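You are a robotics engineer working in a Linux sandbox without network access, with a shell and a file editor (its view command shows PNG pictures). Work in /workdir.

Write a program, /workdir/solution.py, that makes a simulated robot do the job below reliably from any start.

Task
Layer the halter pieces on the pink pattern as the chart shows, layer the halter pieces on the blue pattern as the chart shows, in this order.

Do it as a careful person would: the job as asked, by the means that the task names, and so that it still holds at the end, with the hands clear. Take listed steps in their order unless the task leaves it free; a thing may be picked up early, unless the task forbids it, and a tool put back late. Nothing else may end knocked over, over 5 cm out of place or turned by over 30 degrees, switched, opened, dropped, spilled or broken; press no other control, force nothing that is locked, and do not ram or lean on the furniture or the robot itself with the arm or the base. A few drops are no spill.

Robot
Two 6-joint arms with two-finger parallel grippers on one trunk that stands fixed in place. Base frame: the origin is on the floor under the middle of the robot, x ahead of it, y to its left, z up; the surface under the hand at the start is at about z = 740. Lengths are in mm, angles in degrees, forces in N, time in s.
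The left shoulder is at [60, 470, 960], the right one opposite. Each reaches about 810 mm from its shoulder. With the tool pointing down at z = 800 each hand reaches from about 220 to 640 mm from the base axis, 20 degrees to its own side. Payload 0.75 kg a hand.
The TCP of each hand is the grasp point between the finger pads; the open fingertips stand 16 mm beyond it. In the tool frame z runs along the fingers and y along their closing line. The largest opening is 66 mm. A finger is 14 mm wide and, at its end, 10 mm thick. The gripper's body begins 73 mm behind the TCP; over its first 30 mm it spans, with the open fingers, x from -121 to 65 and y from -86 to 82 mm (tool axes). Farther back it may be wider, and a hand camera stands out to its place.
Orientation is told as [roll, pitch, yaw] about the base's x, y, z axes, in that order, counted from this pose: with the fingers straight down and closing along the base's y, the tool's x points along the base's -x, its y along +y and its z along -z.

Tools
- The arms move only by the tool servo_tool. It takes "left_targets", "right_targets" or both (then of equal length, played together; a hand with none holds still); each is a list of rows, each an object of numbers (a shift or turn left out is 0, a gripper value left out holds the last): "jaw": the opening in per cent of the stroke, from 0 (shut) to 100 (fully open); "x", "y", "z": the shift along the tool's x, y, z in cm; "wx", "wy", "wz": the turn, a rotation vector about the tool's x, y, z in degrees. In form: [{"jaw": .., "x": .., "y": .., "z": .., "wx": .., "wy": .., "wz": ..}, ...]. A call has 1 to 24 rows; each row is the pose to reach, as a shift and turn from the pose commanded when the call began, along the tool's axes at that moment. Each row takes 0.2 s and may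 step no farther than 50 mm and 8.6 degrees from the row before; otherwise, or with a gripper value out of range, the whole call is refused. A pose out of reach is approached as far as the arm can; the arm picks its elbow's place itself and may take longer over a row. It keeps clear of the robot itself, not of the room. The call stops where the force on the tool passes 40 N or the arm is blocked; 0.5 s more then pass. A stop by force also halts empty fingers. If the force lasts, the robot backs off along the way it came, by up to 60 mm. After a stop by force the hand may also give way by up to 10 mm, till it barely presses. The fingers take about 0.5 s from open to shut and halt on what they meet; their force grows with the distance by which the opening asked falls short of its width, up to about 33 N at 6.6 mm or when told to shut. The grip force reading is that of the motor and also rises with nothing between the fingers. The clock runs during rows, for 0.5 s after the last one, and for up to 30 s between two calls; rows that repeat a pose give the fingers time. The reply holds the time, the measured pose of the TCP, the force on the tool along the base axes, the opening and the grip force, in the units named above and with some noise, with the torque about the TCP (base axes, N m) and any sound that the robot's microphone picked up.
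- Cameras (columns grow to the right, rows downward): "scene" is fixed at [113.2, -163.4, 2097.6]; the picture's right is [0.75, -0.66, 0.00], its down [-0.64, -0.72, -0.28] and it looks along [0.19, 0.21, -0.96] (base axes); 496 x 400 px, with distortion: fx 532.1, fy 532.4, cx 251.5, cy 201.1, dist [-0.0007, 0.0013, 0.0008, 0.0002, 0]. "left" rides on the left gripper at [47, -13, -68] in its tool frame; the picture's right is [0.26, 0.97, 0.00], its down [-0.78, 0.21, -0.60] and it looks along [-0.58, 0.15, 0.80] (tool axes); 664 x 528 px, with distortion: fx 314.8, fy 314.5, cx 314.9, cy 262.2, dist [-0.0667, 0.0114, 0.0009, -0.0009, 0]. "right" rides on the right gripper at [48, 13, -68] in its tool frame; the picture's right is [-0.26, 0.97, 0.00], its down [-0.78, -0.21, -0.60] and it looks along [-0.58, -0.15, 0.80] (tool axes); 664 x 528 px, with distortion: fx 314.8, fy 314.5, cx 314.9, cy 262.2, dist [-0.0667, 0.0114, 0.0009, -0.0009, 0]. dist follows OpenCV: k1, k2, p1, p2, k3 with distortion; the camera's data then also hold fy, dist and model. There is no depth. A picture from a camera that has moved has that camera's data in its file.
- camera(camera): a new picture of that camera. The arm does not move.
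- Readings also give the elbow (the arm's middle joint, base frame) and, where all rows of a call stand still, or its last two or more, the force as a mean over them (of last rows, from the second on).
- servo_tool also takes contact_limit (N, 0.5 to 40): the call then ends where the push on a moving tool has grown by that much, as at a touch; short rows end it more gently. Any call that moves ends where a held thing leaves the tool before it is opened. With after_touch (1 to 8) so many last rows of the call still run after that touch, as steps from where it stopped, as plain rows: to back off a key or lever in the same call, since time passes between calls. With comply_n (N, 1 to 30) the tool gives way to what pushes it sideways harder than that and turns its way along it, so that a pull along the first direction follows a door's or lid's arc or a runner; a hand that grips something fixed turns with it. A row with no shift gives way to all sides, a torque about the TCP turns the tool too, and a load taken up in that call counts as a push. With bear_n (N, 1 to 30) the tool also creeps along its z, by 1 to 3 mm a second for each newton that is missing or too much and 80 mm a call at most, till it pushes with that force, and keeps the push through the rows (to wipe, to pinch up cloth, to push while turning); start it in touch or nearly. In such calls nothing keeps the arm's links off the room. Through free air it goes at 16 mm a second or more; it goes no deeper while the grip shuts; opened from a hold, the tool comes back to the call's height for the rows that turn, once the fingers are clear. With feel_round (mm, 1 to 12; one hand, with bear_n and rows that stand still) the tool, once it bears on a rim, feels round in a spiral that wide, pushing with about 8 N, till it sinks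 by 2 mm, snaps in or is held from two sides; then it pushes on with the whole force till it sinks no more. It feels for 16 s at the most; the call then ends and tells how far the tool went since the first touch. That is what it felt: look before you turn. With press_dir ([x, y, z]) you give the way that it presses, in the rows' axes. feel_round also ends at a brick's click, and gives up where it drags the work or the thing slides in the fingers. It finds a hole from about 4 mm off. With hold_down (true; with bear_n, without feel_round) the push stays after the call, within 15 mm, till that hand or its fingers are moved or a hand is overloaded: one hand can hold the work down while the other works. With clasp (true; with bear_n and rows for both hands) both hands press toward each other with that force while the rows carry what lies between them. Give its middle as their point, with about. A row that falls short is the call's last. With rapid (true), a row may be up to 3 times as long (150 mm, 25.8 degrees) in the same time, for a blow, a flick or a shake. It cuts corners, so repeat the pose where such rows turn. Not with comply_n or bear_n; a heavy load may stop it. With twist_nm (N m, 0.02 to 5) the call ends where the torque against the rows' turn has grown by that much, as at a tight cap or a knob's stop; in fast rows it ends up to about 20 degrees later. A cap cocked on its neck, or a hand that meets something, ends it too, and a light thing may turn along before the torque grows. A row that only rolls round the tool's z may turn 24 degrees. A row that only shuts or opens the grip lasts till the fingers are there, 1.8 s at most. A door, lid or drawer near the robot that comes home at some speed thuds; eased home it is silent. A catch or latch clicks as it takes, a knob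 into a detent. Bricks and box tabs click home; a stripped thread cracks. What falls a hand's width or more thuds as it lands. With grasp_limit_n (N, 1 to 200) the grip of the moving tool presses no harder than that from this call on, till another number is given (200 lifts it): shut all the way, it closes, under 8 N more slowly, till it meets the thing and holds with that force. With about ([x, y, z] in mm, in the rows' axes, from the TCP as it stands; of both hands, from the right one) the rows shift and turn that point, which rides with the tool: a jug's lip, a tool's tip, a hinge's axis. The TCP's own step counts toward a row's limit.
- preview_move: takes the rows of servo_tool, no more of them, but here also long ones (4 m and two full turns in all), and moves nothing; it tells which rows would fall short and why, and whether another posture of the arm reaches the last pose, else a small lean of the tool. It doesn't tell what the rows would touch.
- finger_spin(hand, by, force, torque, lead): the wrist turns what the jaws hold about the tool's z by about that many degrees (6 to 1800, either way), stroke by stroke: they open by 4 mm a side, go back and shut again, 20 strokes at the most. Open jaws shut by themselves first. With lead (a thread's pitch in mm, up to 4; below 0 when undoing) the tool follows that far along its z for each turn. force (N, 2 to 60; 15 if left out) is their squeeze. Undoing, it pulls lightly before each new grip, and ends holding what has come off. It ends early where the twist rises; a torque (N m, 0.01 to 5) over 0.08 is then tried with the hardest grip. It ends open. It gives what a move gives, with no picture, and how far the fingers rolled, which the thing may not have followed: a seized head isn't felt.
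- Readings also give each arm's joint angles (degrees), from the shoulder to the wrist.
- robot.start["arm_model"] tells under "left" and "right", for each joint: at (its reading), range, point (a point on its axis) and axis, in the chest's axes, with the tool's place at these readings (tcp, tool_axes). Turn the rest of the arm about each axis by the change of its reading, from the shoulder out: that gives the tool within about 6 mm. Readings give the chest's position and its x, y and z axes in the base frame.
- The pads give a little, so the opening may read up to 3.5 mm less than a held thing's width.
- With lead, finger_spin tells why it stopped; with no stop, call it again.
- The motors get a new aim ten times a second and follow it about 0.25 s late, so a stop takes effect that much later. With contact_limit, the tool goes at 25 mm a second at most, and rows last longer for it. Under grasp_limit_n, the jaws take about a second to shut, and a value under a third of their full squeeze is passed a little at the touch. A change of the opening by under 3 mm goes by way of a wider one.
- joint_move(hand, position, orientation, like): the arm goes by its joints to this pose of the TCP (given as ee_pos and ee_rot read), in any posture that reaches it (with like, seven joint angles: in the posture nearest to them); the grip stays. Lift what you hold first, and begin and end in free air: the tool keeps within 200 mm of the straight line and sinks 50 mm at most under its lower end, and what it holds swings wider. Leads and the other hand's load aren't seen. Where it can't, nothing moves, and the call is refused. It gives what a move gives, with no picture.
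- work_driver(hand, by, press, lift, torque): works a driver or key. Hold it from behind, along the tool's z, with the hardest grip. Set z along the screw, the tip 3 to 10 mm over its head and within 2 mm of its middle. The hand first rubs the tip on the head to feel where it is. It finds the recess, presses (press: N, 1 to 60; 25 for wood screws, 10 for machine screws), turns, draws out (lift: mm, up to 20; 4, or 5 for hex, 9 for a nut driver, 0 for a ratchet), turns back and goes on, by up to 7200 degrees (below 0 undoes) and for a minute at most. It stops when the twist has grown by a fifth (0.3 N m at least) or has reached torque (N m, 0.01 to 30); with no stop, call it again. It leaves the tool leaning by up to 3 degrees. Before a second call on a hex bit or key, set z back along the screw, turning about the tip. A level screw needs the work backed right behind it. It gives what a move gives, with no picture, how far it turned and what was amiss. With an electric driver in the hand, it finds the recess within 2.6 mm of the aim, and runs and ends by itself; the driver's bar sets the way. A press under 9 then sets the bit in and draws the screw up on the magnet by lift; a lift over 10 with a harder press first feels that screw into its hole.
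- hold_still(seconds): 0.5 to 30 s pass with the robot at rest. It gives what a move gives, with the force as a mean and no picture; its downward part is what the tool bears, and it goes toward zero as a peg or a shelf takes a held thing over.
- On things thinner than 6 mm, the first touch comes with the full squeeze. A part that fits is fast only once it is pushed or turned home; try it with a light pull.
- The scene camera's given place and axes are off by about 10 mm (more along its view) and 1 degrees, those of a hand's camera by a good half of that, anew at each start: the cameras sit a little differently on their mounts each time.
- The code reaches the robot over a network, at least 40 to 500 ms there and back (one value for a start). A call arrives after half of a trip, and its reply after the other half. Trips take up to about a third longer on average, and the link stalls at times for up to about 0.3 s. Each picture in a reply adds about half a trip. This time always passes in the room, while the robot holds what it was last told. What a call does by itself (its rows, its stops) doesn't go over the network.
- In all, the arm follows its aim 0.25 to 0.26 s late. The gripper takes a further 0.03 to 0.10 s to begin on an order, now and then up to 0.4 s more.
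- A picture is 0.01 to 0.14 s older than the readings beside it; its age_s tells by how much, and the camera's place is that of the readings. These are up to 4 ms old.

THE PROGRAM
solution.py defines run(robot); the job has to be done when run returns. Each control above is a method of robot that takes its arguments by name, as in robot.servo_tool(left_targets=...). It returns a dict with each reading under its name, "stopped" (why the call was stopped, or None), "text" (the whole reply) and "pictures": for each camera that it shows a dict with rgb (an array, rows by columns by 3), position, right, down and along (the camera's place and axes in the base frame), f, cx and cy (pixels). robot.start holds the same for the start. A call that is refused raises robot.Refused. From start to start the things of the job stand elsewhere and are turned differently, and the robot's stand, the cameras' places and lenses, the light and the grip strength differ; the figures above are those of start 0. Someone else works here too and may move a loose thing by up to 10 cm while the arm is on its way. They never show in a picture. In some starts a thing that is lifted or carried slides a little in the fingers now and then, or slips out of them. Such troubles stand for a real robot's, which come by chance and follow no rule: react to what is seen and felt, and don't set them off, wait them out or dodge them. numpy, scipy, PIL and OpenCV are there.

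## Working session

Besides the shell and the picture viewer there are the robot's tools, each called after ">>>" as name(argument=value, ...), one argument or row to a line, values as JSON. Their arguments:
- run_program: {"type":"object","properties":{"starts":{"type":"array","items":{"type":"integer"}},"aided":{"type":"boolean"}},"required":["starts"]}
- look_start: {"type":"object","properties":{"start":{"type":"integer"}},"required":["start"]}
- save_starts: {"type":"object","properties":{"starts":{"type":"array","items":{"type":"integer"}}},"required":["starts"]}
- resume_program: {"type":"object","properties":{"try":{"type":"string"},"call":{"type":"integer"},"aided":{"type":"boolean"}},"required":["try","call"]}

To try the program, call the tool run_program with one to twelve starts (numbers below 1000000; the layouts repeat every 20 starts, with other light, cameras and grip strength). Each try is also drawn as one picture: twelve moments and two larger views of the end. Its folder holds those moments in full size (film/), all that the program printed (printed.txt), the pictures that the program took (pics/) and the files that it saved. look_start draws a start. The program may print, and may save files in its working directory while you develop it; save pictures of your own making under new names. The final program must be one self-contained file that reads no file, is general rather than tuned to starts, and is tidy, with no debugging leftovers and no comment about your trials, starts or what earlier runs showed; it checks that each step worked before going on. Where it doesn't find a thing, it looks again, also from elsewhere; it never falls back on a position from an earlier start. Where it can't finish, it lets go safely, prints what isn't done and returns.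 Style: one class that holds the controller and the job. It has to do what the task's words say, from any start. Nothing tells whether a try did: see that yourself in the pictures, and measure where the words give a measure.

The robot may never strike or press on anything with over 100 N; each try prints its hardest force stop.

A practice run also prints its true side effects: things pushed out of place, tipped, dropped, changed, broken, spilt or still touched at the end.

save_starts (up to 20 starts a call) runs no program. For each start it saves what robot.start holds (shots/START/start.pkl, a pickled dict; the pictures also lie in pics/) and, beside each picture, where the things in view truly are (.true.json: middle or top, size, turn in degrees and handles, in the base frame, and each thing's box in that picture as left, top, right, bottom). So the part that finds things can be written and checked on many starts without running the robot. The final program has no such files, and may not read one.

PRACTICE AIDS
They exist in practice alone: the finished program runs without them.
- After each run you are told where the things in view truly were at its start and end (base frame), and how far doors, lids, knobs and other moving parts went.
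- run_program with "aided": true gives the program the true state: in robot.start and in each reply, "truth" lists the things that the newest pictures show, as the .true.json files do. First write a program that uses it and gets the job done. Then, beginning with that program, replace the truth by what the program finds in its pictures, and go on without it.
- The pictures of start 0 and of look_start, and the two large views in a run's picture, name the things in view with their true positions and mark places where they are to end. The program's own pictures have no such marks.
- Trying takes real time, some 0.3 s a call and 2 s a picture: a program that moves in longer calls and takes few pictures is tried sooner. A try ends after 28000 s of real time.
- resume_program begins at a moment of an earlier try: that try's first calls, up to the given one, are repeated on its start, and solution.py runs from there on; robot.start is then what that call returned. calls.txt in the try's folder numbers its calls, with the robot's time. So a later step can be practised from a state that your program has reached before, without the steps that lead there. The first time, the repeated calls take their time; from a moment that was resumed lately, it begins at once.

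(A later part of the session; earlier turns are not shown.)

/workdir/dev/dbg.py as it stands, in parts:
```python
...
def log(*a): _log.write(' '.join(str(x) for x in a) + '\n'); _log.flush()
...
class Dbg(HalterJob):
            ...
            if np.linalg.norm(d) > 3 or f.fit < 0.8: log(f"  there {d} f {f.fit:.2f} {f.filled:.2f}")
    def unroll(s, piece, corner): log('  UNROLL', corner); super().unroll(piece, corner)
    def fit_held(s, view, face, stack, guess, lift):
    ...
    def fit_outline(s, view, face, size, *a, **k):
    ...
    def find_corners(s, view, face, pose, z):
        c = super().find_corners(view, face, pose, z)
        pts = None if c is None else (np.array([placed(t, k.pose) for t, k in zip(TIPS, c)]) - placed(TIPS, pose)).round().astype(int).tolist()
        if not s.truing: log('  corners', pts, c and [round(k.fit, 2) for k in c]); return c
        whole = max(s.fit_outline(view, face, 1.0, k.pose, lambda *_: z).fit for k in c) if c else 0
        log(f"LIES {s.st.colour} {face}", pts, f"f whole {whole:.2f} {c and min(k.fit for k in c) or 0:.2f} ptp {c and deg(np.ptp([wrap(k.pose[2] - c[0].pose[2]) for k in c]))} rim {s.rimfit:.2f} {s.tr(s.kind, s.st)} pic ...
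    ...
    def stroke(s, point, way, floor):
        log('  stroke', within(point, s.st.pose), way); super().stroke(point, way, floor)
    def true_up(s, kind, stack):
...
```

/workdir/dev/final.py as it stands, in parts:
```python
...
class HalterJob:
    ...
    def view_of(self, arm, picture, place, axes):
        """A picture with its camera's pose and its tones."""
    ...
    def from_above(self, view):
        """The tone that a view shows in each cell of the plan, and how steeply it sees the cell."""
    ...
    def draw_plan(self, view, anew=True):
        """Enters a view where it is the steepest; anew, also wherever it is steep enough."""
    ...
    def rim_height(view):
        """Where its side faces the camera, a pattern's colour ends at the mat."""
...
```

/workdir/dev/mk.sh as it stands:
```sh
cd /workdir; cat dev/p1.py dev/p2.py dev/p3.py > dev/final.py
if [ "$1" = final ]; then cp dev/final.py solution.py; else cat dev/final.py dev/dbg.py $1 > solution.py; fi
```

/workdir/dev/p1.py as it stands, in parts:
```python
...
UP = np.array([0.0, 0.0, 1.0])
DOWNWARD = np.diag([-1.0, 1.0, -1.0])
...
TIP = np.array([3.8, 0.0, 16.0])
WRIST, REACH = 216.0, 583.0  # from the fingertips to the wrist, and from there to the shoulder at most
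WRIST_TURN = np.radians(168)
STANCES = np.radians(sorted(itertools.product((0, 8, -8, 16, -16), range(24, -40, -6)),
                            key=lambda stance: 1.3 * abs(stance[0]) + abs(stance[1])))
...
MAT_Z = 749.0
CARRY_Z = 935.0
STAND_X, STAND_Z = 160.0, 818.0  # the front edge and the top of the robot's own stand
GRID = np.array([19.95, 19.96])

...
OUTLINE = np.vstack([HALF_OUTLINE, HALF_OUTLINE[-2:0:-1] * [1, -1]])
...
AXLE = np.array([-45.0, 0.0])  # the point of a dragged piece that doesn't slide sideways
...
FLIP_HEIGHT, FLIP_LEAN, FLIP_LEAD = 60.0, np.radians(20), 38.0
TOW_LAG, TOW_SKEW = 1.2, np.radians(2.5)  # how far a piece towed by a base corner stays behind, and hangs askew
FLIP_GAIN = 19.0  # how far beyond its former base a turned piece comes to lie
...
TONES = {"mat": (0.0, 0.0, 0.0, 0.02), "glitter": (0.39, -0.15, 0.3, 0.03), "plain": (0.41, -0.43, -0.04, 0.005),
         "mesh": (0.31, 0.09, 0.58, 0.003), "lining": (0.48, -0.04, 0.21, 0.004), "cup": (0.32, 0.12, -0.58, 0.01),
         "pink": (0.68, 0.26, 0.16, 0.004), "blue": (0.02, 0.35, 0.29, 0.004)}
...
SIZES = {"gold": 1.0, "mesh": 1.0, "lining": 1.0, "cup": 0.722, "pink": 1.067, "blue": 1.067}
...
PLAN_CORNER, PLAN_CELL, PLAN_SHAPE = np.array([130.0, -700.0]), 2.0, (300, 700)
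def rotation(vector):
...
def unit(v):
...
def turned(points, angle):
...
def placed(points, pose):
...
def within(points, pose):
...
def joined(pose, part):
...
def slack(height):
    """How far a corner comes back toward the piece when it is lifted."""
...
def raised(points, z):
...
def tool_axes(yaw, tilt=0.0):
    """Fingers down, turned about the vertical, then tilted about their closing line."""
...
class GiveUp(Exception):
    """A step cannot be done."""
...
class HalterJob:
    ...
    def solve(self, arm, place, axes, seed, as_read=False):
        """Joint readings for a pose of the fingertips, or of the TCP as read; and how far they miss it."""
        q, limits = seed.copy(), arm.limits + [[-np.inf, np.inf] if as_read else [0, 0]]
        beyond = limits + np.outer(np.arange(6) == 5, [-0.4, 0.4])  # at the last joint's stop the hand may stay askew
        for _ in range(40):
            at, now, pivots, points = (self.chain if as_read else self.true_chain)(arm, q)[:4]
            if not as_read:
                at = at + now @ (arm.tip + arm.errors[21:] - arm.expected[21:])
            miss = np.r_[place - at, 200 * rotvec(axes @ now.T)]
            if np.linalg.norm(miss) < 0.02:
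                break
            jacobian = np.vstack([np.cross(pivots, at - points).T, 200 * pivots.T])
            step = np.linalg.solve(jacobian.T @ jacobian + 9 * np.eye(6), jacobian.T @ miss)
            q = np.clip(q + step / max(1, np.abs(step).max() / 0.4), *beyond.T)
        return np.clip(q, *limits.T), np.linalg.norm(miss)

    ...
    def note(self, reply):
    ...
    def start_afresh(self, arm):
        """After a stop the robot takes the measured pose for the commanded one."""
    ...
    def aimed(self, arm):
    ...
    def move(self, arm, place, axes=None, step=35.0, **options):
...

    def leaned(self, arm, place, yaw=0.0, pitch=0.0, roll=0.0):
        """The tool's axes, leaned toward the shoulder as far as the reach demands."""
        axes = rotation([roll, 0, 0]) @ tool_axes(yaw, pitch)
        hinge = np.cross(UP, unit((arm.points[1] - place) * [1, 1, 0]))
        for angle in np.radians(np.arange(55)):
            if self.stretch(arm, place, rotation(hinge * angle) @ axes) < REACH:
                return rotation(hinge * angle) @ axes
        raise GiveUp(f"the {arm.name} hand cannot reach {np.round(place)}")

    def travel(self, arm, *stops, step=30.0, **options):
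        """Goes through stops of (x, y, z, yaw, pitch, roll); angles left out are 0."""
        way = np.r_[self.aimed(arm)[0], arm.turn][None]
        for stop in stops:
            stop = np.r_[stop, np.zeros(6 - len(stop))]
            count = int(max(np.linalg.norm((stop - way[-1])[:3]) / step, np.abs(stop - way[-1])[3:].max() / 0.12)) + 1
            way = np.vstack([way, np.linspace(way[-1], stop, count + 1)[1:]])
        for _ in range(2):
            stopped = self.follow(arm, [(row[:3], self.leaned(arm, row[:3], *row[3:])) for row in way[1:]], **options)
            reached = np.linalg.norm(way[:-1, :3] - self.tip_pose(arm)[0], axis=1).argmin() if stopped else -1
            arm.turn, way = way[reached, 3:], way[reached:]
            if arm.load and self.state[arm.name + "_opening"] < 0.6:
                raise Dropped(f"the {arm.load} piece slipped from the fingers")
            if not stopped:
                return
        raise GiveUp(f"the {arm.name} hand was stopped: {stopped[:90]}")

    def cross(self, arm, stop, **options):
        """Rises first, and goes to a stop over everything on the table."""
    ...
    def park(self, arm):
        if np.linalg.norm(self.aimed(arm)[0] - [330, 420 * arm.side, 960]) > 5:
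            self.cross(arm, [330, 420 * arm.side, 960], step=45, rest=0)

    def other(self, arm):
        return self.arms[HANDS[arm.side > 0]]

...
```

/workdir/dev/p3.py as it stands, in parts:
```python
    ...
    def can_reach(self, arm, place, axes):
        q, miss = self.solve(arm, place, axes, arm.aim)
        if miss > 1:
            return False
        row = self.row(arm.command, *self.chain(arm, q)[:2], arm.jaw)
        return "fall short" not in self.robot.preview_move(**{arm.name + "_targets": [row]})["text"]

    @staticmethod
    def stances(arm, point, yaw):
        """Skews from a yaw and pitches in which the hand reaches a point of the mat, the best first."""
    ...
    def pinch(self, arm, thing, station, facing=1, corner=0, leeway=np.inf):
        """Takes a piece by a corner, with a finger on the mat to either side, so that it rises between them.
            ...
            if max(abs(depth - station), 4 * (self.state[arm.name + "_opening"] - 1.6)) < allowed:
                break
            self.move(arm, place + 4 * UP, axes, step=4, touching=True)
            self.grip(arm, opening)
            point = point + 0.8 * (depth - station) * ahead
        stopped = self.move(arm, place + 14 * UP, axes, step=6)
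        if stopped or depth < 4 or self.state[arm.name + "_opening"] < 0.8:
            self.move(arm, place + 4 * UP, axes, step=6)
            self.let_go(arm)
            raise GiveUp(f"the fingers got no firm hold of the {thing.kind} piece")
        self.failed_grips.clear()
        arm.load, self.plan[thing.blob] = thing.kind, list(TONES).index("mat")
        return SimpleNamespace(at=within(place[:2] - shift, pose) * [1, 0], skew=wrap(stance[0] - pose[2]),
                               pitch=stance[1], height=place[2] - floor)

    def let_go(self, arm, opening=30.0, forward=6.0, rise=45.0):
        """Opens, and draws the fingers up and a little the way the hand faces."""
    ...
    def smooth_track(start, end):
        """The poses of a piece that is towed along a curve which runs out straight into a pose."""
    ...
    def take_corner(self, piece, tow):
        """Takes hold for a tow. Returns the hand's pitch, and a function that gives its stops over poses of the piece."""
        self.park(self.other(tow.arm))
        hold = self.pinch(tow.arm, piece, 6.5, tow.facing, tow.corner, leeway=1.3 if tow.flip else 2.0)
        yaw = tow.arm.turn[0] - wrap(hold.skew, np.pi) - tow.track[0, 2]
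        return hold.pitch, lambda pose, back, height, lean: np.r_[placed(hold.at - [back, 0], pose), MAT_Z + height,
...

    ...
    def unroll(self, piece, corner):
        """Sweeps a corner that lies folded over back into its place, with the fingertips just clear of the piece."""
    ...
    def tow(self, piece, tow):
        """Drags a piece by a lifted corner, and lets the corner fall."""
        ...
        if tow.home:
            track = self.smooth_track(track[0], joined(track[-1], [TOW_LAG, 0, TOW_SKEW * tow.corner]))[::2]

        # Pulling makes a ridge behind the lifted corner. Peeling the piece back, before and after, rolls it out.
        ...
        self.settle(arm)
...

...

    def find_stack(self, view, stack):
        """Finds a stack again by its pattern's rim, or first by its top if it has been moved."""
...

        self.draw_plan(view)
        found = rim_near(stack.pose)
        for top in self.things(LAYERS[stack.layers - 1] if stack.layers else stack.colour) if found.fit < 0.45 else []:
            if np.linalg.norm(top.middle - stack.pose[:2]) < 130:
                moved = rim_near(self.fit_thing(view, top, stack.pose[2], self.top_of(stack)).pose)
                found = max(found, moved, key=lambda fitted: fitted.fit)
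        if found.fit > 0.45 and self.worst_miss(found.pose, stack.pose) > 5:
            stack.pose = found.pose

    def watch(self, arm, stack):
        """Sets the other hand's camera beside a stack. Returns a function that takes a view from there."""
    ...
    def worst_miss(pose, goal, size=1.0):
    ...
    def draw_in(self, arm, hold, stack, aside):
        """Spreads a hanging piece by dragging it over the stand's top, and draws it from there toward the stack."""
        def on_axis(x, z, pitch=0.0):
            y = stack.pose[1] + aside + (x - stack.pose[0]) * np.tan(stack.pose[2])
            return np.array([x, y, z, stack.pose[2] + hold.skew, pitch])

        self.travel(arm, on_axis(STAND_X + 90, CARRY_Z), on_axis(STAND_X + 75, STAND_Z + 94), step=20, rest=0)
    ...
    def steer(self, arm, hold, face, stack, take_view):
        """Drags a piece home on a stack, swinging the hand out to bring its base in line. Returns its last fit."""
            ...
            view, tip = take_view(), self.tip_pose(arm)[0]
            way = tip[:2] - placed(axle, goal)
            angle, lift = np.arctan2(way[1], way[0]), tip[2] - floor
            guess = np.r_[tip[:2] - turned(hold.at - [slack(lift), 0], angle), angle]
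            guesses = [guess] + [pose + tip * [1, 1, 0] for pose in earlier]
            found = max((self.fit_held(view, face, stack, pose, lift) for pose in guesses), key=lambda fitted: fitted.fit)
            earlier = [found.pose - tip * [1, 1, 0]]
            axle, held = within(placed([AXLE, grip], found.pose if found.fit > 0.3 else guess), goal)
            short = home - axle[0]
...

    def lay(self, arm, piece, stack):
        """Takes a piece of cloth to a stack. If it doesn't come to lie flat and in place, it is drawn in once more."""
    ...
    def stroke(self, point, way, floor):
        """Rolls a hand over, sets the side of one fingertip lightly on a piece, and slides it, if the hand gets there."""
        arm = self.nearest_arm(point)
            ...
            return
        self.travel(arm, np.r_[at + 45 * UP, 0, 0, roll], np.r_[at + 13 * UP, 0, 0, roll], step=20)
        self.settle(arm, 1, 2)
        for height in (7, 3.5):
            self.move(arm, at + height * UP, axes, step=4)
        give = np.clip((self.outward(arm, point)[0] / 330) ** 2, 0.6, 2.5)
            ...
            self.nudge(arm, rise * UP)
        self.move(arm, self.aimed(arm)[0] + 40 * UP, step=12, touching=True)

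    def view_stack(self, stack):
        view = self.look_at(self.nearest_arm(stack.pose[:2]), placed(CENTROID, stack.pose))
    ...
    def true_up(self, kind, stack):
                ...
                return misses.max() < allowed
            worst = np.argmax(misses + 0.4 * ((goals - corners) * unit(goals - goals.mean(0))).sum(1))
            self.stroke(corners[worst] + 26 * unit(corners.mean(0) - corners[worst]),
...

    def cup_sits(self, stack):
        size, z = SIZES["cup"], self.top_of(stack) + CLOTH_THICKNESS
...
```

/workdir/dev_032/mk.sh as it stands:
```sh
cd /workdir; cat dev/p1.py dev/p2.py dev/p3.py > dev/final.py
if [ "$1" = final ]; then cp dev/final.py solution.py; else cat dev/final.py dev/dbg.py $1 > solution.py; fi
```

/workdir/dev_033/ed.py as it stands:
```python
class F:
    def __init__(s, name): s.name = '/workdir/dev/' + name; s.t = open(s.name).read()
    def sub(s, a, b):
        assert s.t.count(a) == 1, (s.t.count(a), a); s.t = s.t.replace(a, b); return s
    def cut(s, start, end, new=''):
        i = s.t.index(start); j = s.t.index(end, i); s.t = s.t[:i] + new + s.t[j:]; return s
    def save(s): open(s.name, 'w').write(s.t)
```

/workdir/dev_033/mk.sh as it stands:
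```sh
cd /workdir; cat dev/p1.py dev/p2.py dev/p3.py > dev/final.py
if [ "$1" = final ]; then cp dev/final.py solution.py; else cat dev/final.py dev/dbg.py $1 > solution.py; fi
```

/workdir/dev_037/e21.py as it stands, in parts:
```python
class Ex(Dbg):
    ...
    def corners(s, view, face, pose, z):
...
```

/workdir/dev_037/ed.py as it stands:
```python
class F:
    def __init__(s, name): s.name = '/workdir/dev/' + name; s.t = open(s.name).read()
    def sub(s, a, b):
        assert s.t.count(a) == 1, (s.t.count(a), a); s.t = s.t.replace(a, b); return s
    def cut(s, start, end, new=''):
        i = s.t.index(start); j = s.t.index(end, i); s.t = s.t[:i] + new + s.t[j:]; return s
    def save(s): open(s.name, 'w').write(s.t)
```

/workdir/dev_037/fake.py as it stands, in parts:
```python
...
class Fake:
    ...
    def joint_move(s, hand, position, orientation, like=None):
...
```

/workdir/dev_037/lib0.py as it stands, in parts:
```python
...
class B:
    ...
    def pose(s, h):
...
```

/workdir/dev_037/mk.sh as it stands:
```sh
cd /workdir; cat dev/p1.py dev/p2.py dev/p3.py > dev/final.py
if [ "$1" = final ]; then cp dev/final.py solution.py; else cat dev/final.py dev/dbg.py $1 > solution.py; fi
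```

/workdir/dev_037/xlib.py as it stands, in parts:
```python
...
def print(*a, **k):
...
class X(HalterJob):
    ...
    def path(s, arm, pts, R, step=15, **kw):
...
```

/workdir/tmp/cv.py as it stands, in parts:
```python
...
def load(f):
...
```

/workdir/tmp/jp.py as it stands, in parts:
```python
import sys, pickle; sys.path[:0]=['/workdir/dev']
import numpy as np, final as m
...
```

View /workdir/tmp/a.png

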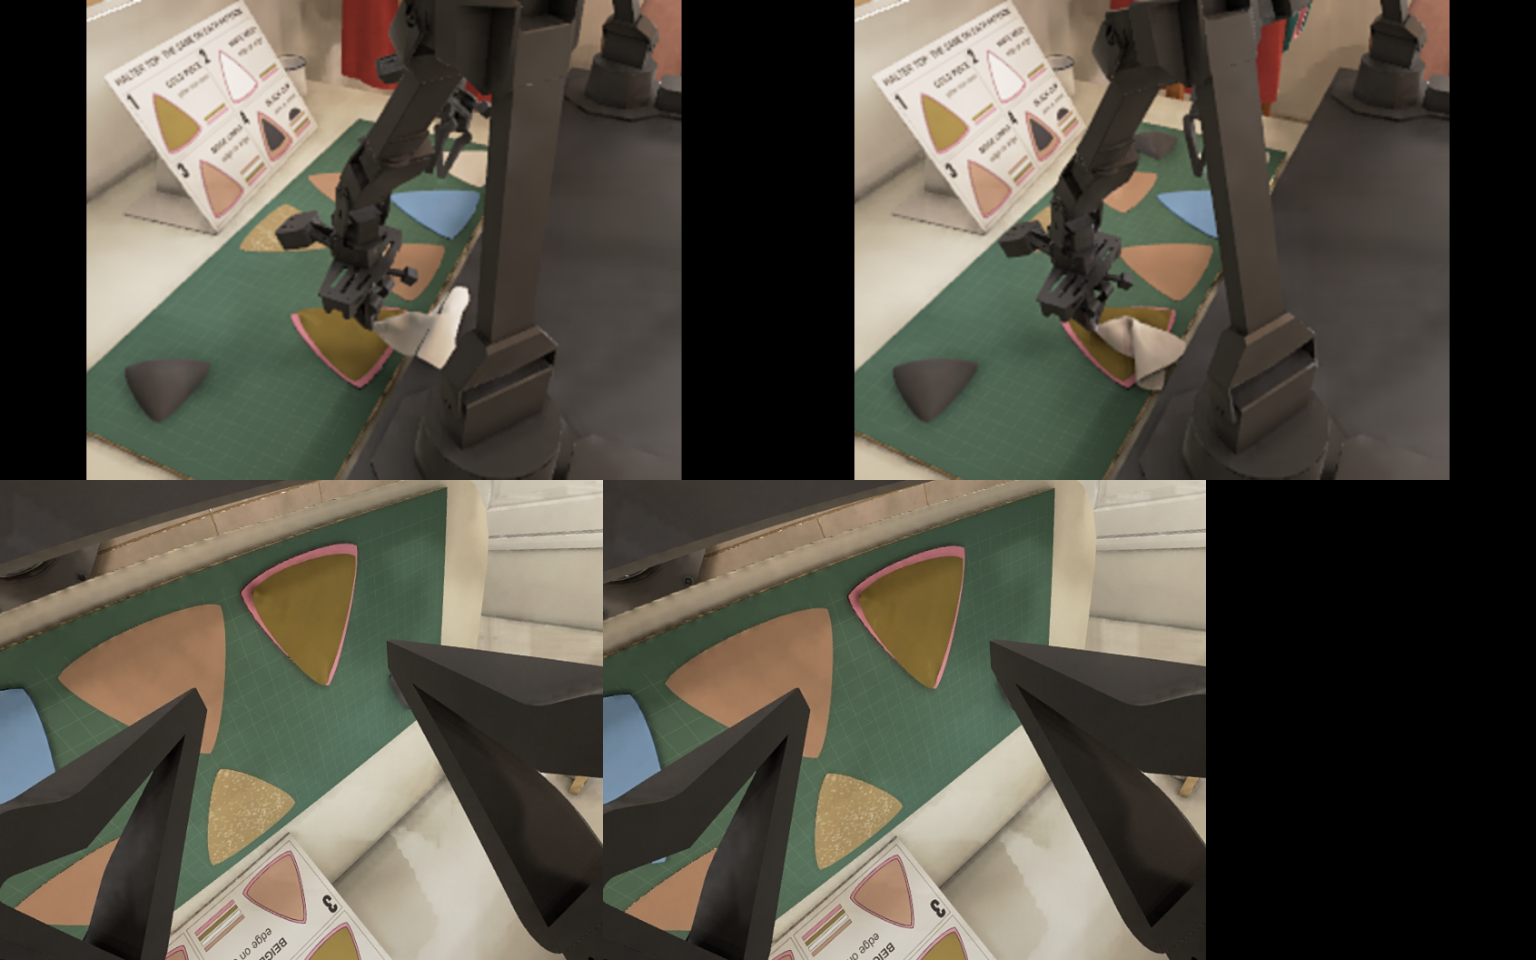

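```bash
cd /workdir && cat > /tmp/e.py <<'E'
import sys; sys.path.insert(0,'/workdir/dev')
from ed import F
f=F('p1.py')
f.sub("WRIST, REACH = 216.0, 583.0  # from the fingertips to the wrist, and from there to the shoulder at most\n",
      "WRIST, REACH = 216.0, 583.0  # from the fingertips to the wrist, and from there to the shoulder at most\nLINK = 304.0  # the length of the upper arm, and of the forearm\n")
f.cut("    @staticmethod\n    def stretch(","    @staticmethod\n    def outward")
f.cut("    def leaned(self","    def travel(",'''    def leaned(self, arm, place, yaw=0.0, pitch=0.0, roll=0.0):
        """The tool's axes, leaned as far as the reach demands, or the other way as far as keeps the wrist bent."""
        axes = rotation([roll, 0, 0]) @ tool_axes(yaw, pitch)
        hinge = np.cross(UP, unit((arm.points[1] - place) * [1, 1, 0]))
        for _ in range(55):
            wrist = place - WRIST * axes[:, 2] - arm.points[1]
            stretch, radial = np.linalg.norm(wrist), unit(wrist[:2])
            forearm = np.arcsin(wrist[2] / stretch) - np.arccos(min(stretch, REACH) / (2 * LINK))
            if stretch < REACH and forearm - np.arctan2(axes[2, 2], axes[:2, 2] @ radial) > np.radians(7):
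                return axes
            axes = rotation(hinge * np.radians(1 if stretch >= REACH else -1)) @ axes
        raise GiveUp(f"the {arm.name} hand cannot reach {np.round(place)}")

''')
f.sub("[-0.4, 0.4])  # at","[-1.2, 1.2])  # at")
f.sub('''    def other(self, arm):''','''    def unwind(self, arm):
        """Takes an arm that finds no straight way out of its posture to its parking place by the joints."""
        place = PARKING * [1, arm.side, 1]
        self.note(self.robot.joint_move(hand=arm.name, position=place.tolist(), orientation=[0, 0, 0],
                                        like=[0, 0, 0, 90, 0, 90, 0]))
        self.start_afresh(arm)
        arm.turn = np.zeros(3)
        if not self.state["stopped"]:
            arm.command = place, DOWNWARD

    def other(self, arm):''')
f.sub('''        if np.linalg.norm(self.aimed(arm)[0] - [330, 420 * arm.side, 960]) > 5:
            self.cross(arm, [330, 420 * arm.side, 960], step=45, rest=0)''','''        if np.linalg.norm(self.aimed(arm)[0] - PARKING * [1, arm.side, 1]) > 5:
            self.cross(arm, PARKING * [1, arm.side, 1], step=45, rest=0)''')
f.sub("CARRY_Z = 935.0\n","CARRY_Z = 935.0\nPARKING = np.array([330.0, 420.0, 960.0])\n")
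f.sub("STAND_X, STAND_Z = 160.0, 818.0  # the front edge and the top of the robot's own stand","STAND_X, STAND_Z = 160.0, 818.0  # the front edge and the top of the robot's own stand\nSTAND_Y = 295.0  # how far to the side a piece can lie on the stand, clear of the arms' feet")
f.sub("TOW_LAG, TOW_SKEW = 1.2, np.radians(2.5)  # how far a piece towed by a base corner stays behind, and hangs askew",
      "TOW_LAG, TOW_SKEW = 0.5, np.radians(3.2)  # how far a piece towed by a base corner stays behind, and hangs askew\nOVERSWING = 0.03  # the share of a tow's bend by which the piece turns too far")
f.save()
f=F('p3.py')
f.sub('''            track = self.smooth_track(track[0], joined(track[-1], [TOW_LAG, 0, TOW_SKEW * tow.corner]))[::2]
''','''            askew = TOW_SKEW * tow.corner - OVERSWING * (track[-1, 2] - track[0, 2])
            track = self.smooth_track(track[0], joined(track[-1], [TOW_LAG, 0, askew]))[::2]
''')
f.sub('''        hold = self.pinch(tow.arm, piece, 6.5, tow.facing, tow.corner, leeway=1.3 if tow.flip else 2.0)
''','''        leeway = 4.5 if piece.fit < 0.7 else 1.3 if tow.flip else 2.2
        hold = self.pinch(tow.arm, piece, 6.5, tow.facing, tow.corner, leeway)
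''')
f.cut("    def find_stack(self","    def watch(",'''    def seek_stack(self, view, stack):
        """The pose near a stack's last one in which its pattern covers the most of its colour and the least bare mat."""
        tones, worth = self.from_above(view)
        gain = (2.0 * (tones == list(TONES).index(stack.colour)) - (tones == list(TONES).index("mat"))) * (worth > 0.3)
        near, options = np.linalg.norm(self.cells - stack.pose[:2], axis=-1) < 115, []
        for heading in stack.pose[2] + np.radians(np.arange(-32, 33, 4)):
            border = np.rint(turned(OUTLINE * SIZES[stack.colour], heading) / PLAN_CELL + 55).astype(np.int32)
            covered = cv2.filter2D(gain, -1, cv2.fillPoly(np.zeros((111, 111)), [border[:, ::-1].copy()], 1))[near]
            options.append((covered.max(), *self.cells[near][covered.argmax()], heading))
        return np.array(max(options)[1:])

    def find_stack(self, view, stack):
        """Finds a stack again by its pattern's rim, even if it has been moved."""
        def rim_near(pose):
            return self.fit_outline(view, stack.colour, SIZES[stack.colour], pose, self.rim_height(view), (6, 4, 2.5, 2, 2))

        self.draw_plan(view)
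        found, needed = rim_near(stack.pose), 0.45
        if found.fit < needed:
            found, needed = rim_near(self.seek_stack(view, stack)), max(found.fit + 0.15, 0.3)
        if found.fit > needed and self.worst_miss(found.pose, stack.pose) > 5:
            stack.pose = found.pose

''')
f.sub('''            return np.array([x, y, z, stack.pose[2] + hold.skew, pitch])
''','''            y = np.clip(y, -STAND_Y, STAND_Y) if x < STAND_X + 50 else y
            return np.array([x, y, z, stack.pose[2] + hold.skew, pitch])
''')
f.sub('''            way = tip[:2] - placed(axle, goal)
            angle, lift = np.arctan2(way[1], way[0]), tip[2] - floor
            guess = np.r_[tip[:2] - turned(hold.at - [slack(lift), 0], angle), angle]
            guesses = [guess] + [pose + tip * [1, 1, 0] for pose in earlier]
''','''            way, lift = tip[:2] - placed(axle, goal), tip[2] - floor
            angles = np.arctan2(way[1], way[0]) + np.array([0] if earlier else [0, -0.12, 0.12])
            guesses = [np.r_[tip[:2] - turned(hold.at - [slack(lift), 0], angle), angle] for angle in angles]
            guesses += [pose + tip * [1, 1, 0] for pose in earlier]
''')
f.sub("found.pose if found.fit > 0.3 else guess), goal)","found.pose if found.fit > 0.3 else guesses[0]), goal)")
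f.cut("    def lay(self","    @staticmethod\n    def cup_place",'''    def peel_off(self, arm, hold):
        """Lifts a held piece without dragging it."""
        place, (yaw, pitch, _) = self.aimed(arm)[0], arm.turn
        peel = ((15, 21, 1), (40, 71, 0.7), (60, CARRY_Z - place[2], 0.3))
        self.travel(arm, *[np.r_[place + raised(turned([-back, 0], yaw - hold.skew), rise), yaw, pitch * share]
                           for back, rise, share in peel], step=14, rest=0)

    def lay(self, arm, piece, stack):
        """Takes a piece of cloth to a stack, anew till it comes to lie in place. If it stays folded, it is put back."""
        hold, aside, folds = self.pinch(arm, piece, station=8.0), 0.0, 0
        origin = np.r_[self.aimed(arm)[0], arm.turn]
        self.peel_off(arm, hold)
        for allowed in (10, 12, 16, 24):
            found = self.steer(arm, hold, piece.face, stack, self.draw_in(arm, hold, stack, aside))
            if found.fit < 0.4 or found.filled < 0.6:
                folds += 1
            elif self.worst_miss(found.pose, stack.pose) < allowed:
                return self.let_go(arm, forward=0)
            else:
                aside -= np.clip(within(placed(AXLE, found.pose), stack.pose)[1], -15, 15)
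            self.peel_off(arm, hold)
            if folds > 2:
                break
        behind = np.maximum(origin[:2] - turned([110, 0], piece.pose[2]), [STAND_X + 70, -np.inf])
        self.travel(arm, np.r_[behind, CARRY_Z, origin[3]], np.r_[behind, 860, origin[3]], origin, step=14)
        self.let_go(arm, forward=0)
        raise GiveUp(f"the {piece.kind} piece did not come to lie flat")

''')
f.sub('''slides it, if the hand gets there."""''','''slides it. Returns whether it could."""''')
f.sub('''                break
        else:
            return
        self.travel(arm, np.r_[at + 45''','''                break
        else:
            return False
        self.travel(arm, np.r_[at + 45''')
f.sub('''        self.move(arm, self.aimed(arm)[0] + 40 * UP, step=12, touching=True)
''','''        self.move(arm, self.aimed(arm)[0] + 40 * UP, step=12, touching=True)
        return True
''')
f.cut("            worst = np.argmax(misses +","    def cup_sits",'''            for worst in np.argsort(-misses - 0.4 * ((goals - corners) * unit(goals - goals.mean(0))).sum(1)):
                point = corners[worst] + 26 * unit(corners.mean(0) - corners[worst])
                way = unit((goals - corners)[worst]) * min(misses[worst] - spared, 20)
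                if misses[worst] > 3 + spared and self.stroke(point, way, z):
                    break

''')
f.sub('''                self.let_go(arm)
            self.park(arm)
''','''                self.let_go(arm)
            try:
                self.park(arm)
            except GiveUp:
                self.unwind(arm)
''')
f.save()
f=F('dbg.py')
f.sub("way); super().stroke(point, way, floor)","way); ok = super().stroke(point, way, floor); ok or log('  no stroke'); return ok")
f.sub("[round(k.fit, 2) for k in c]","[round(float(k.fit), 2) for k in c]")
f.sub("    def unroll(s,","    def unwind(s, arm): log('  UNWIND'); super().unwind(arm)\n    def unroll(s,")
f.save()
E
python /tmp/e.py; grep -n "stretch(" dev/p?.py; sh dev/mk.sh; python tmp/jp.py | head -40; cat > tmp/stk.py <<'E'
import sys, glob, pickle, time; sys.path[:0]=['/workdir/dev']
import numpy as np, cv2, final as m
from types import SimpleNamespace as S
np.set_printoptions(precision=1, suppress=True); rng=np.random.default_rng(0); bad=n=0; T=0
for d in sys.argv[1:]:
    st = int(d.split('start')[1]) % 20
    j = m.HalterJob(S(start=pickle.load(open(f'/workdir/shots/{st}/start.pkl','rb'))))
    for f in sorted(glob.glob(d+'/x_*_stack_*.pkl')):
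        k = pickle.load(open(f,'rb')); arm = j.arms[k['hand']]; arm.expected[21:] = k['shift']
        pic = dict(k['pic'], rgb=cv2.imread(f[:-4]+'.png')[:, :, ::-1].copy()); v = j.view_of(arm, pic, k['place'], k['axes'])
        stack = S(**[s for s in k['stacks'].values() if s['layers']<4][0]); p=stack.pose.copy(); out=[]
        for r in (0, 14, 60):
            stack.pose = p + np.r_[m.turned([r,0], rng.uniform(0,6.28)), rng.normal()*0.003*r]; t0=time.time(); j.find_stack(v, stack); T=max(T,time.time()-t0); out.append(j.worst_miss(stack.pose,p))
        n+=1
        if out[0]>0 or max(out)>5: bad+=1; print(f[5:-4], stack.layers, np.array(out), stack.pose[:2]-p[:2])
print(bad,n,T)
E
OMP_NUM_THREADS=1 python tmp/stk.py runs/037_start4[013] runs/037_start56 & OMP_NUM_THREADS=1 python tmp/stk.py runs/040_start15 runs/037_start5[059]; wait
```

```text
[394. 283. 763.] [-25.   0.] [ 29.  26. 112.   0.  42.   4.] 0
[371. 293. 774.] [-25.   0.] [ 30.  22. 118.   0.  41.   5.] 0
[340. 308. 794.] [-25. -10.] [ 31.  10. 133.  -2.  27.   8.] 0
[312. 321. 799.] [-25. -20.] [ 32.   1. 147. -13.  12.  20.] 0
[349. 304. 799.] [-25. -25.] [ 32.   6. 143. -24.   7.  31.] 0
[380. 290. 794.] [-25. -30.] [ 31.  11. 136. -21.   9.  26.] 0
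[376. 253. 794.] [-43. -30.] [ 31.  13. 134.  41.   9. -51.] 0
[374. 225. 794.] [-55. -30.] [ 32.  15. 131.  59.  13. -78.] 0
[370. 197. 794.] [-65. -30.] [ 34.  18. 127.  60.  18. -87.] 0
[360. 171. 794.] [-76. -30.] [ 36.  20. 123.  56.  23. -90.] 0
[343. 148. 794.] [-88. -30.] [ 38.  22. 120.  53.  29. -95.] 0
[321. 130. 794.] [-100.  -30.] [  40.   23.  117.   50.   34. -100.] 0
[297. 116. 794.] [-111.  -30.] [  43.   24.  114.   47.   39. -105.] 0
[276. 104. 794.] [-119.  -30.] [  46.   25.  113.   45.   42. -108.] 0
[261.  89. 794.] [-122.  -30.] [  49.   26.  111.   45.   43. -107.] 0
[276. 114. 809.] [-122.  -30.] [  45.   23.  113.   43.   46. -109.] 0
[330. 198. 805.] [-122.  -30.] [  29.   23.  115.   39.   52. -120.] 0
[263.  92. 791.] [-122.  -30.] [  48.   26.  111.   45.   43. -108.] 0

[348. 350. 763.] [-25.   0.] [ 23.  18. 128.  -0.  34.  -2.] 0
[325. 361. 774.] [-25.   0.] [ 22.  13. 134.  -0.  34.  -3.] 0
[293. 376. 794.] [-25. -10.] [ 22.  -0. 148.   2.  22.  -5.] 0
[266. 388. 799.] [-25. -20.] [ 20. -10. 161.  10.   9. -15.] 0
[303. 371. 799.] [-25. -25.] [ 21.  -4. 155.  14.   7. -17.] 0
[333. 357. 794.] [-25. -30.] [ 21.   2. 148.  13.   8. -16.] 0
[329. 318. 794.] [-45. -30.] [ 22.   5. 146.  56.  13. -75.] 0
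[326. 287. 794.] [-58. -30.] [ 25.   7. 143.  64.  17. -93.] 0
[320. 258. 794.] [-68. -30.] [  27.    9.  142.   72.   20. -107.] 0
[310. 231. 794.] [-79. -30.] [  31.   11.  139.   69.   24. -111.] 0
[293. 206. 794.] [-90. -30.] [  34.   13.  135.   63.   28. -112.] 0
[271. 186. 794.] [-102.  -30.] [  38.   15.  133.   58.   32. -114.] 0
[248. 171. 794.] [-112.  -30.] [  42.   16.  131.   54.   36. -116.] 0
[227. 156. 794.] [-120.  -30.] [  46.   17.  129.   52.   38. -117.] 0
[211. 139. 794.] [-122.  -30.] [  50.   17.  128.   52.   37. -116.] 0
[226. 164. 809.] [-122.  -30.] [  44.   14.  129.   48.   41. -116.] 0
[280. 248. 805.] [-122.  -30.] [  26.   14.  130.   42.   48. -128.] 0
[213. 142. 791.] [-122.  -30.] [  49.   18.  128.   52.   37. -117.] 0

[353. 292. 763.] [-36.   0.] [ 31.  21. 121.  -0.  37.  -5.] 0
[333. 307. 774.] [-36.   0.] [ 31.  17. 127.  -0.  37.  -5.] 0
040_start15/x_012_stack_left 0 [31.9 31.9 31.9] [-20.8  23.3]
040_start15/x_019_stack_left 0 [ 0.  17.1  0.2] [0.  0.1]
037_start50/x_032_stack_left 2 [ 0.  17.7  1.2] [-0.7 -0.7]
037_start50/x_067_stack_right 2 [ 0.  19.1  1.9] [-1.1  1.3]
037_start50/x_072_stack_left 3 [ 0.  17.6  1.5] [-0.8  1.1]
037_start50/x_074_stack_right 3 [ 0.  15.6  1.7] [-0.9 -0.9]
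037_start55/x_054_stack_right 1 [ 0.  18.6  1.4] [-0.7 -1.1]
037_start59/x_031_stack_left 2 [ 0.  14.2  1.1] [-0.5  0.6]
037_start59/x_035_stack_right 3 [ 0.  17.6  1.1] [-1.  -0.4]
9 47 1.8669395446777344
037_start41/x_046_stack_left 3 [ 0.  14.3  1.7] [-0.4 -1.5]
037_start41/x_081_stack_right 2 [ 0.  18.6  1.1] [-0.3  0.7]
037_start43/x_010_stack_left 0 [ 0.  15.   0.8] [-0.1  0.6]
037_start43/x_037_stack_left 3 [ 0.  17.6  1.4] [-0.2 -1. ]
037_start43/x_065_stack_right 2 [ 0.  16.   1.5] [-0.7 -1. ]
037_start56/x_029_stack_left 2 [ 0.  18.8  2.3] [-1.1 -1.6]
037_start56/x_033_stack_right 3 [ 0.  21.   1.8] [-1.  -1.3]
7 61 1.7839570045471191
```

```bash
cd /workdir && cat > /tmp/e.py <<'E'
import sys; sys.path.insert(0,'/workdir/dev')
from ed import F
f=F('p3.py')
f.cut("        found, needed = rim_near(stack.pose)","    def watch(",'''        found = rim_near(stack.pose)
        if found.fit < 0.5 or self.worst_miss(found.pose, stack.pose) > 4:
            found = max(found, rim_near(self.seek_stack(view, stack)), key=lambda fitted: fitted.fit)
        if self.worst_miss(found.pose, stack.pose) > (5 if found.fit > 0.45 else 10 if found.fit > 0.3 else np.inf):
            stack.pose = found.pose

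''')
f.save()
E
python /tmp/e.py; sh dev/mk.sh; OMP_NUM_THREADS=1 python tmp/stk.py runs/037_start4[013] runs/037_start56 & OMP_NUM_THREADS=1 python tmp/stk.py runs/040_start15 runs/037_start5[059]; wait;  (OMP_NUM_THREADS=1 timeout 200 python tmp/t.py 16 | grep -v "^ see\|steer\|pinch\|cupheld" | cut -c1-150 | tail -32) & (OMP_NUM_THREADS=1 timeout 200 python tmp/t.py 0 | grep -v "^ see\|steer\|pinch\|cupheld" | cut -c1-150| tail -5); wait
```

```text
040_start15/x_012_stack_left 0 [31.9 31.9 31.9] [-20.8  23.3]
1 47 1.7357561588287354
0 61 1.7517716884613037
LIES blue lining [[-2, -3], [2, -2], [-1, 2]] f whole 0.71 0.90 ptp 1.0 rim 0.76 true [ 1. -2.] top 750/750/750 pic 67
RESULT blue lining True 549
RESULT blue cup True [ 0.5 -0.1] -0.1 f 0.65 true [-3.  1.] top 750/750/750/750 t592

594.7999999999993 298 82 97.96017575263977
The pink pattern is layered.
The blue pattern is layered.
survey 48 [8, 8] [array([0., 0.]), array([0., 0.])] gold2 mesh2 lini2 cup2 pink1 blue1
  tow shift l corner 1 facing 1 bend 0.0 cost 153 to [283.1 332. ] 180.0
  tow flip l corner 0 facing -1 bend 60.0 cost 83 to [307.3 372.5] 59.9
  tow home l corner -1 facing 1 bend -56.4 cost 63 to [261.4 192.5] -0.0
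LIES pink plain [[-5, 3], [-3, -1], [0, 2]] f whole 0.68 0.99 ptp 0.3 rim 0.91 true [-3.  2.] top 750 pic 13
RESULT pink gold True 180
LIES pink mesh [[-1, 3], [1, 2], [2, 2]] f whole 0.82 0.88 ptp 2.2 rim 0.69 true [0. 2.] top 750/750 pic 21
RESULT pink mesh True 234
LIES pink lining [[-2, 3], [-4, 2], [0, 2]] f whole 0.83 0.84 ptp 0.4 rim 0.68 true [0. 3.] top 750/750/750 pic 29
RESULT pink lining True 289
RESULT pink cup True [0.4 0.7] 0.1 f 0.64 true [-3. -1.] top 750/750/750/750 t333
  tow flip r corner 0 facing -1 bend -36.0 cost 183 to [468.3  -2.7] -36.0
  tow home r corner -1 facing 1 bend 34.2 cost 119 to [ 261.3 -152.4] 0.0
LIES blue plain [[-3, -9], [6, 0], [-5, 4]] f whole 0.65 0.99 ptp 0.4 rim 0.77 true [-1. -1.] top 750 pic 43
  stroke [45.9 -6.5] [3.1 8.6]
LIES blue plain [[-3, -9], [6, 0], [-5, 4]] f whole 0.69 0.99 ptp 0.4 rim 0.77 true [-1. -1.] top 750 pic 44
RESULT blue gold True 484
LIES blue mesh [[-4, -1], [1, 1], [-3, 3]] f whole 0.73 0.92 ptp 1.1 rim 0.77 true [-1.  0.] top 750/750 pic 52
RESULT blue mesh True 540
LIES blue lining [[-4, -2], [1, 1], [-5, 4]] f whole 0.70 0.97 ptp 1.7 rim 0.77 true [-2.  0.] top 750/750/750 pic 60
RESULT blue lining True 595
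RESULT blue cup True [ 0.2 -0.9] -0.2 f 0.66 true [-3.  1.] top 750/750/750/750 t639

641.4000000000053 328 74 101.21968150138855
```

```bash
cd /workdir && sh dev/mk.sh && cp -r dev dev_041 && tail -3 solution.py
```

```text
def run(robot):
    try: Dbg(Spy(robot)).run()
    except Exception: log(traceback.format_exc()[-900:])
```

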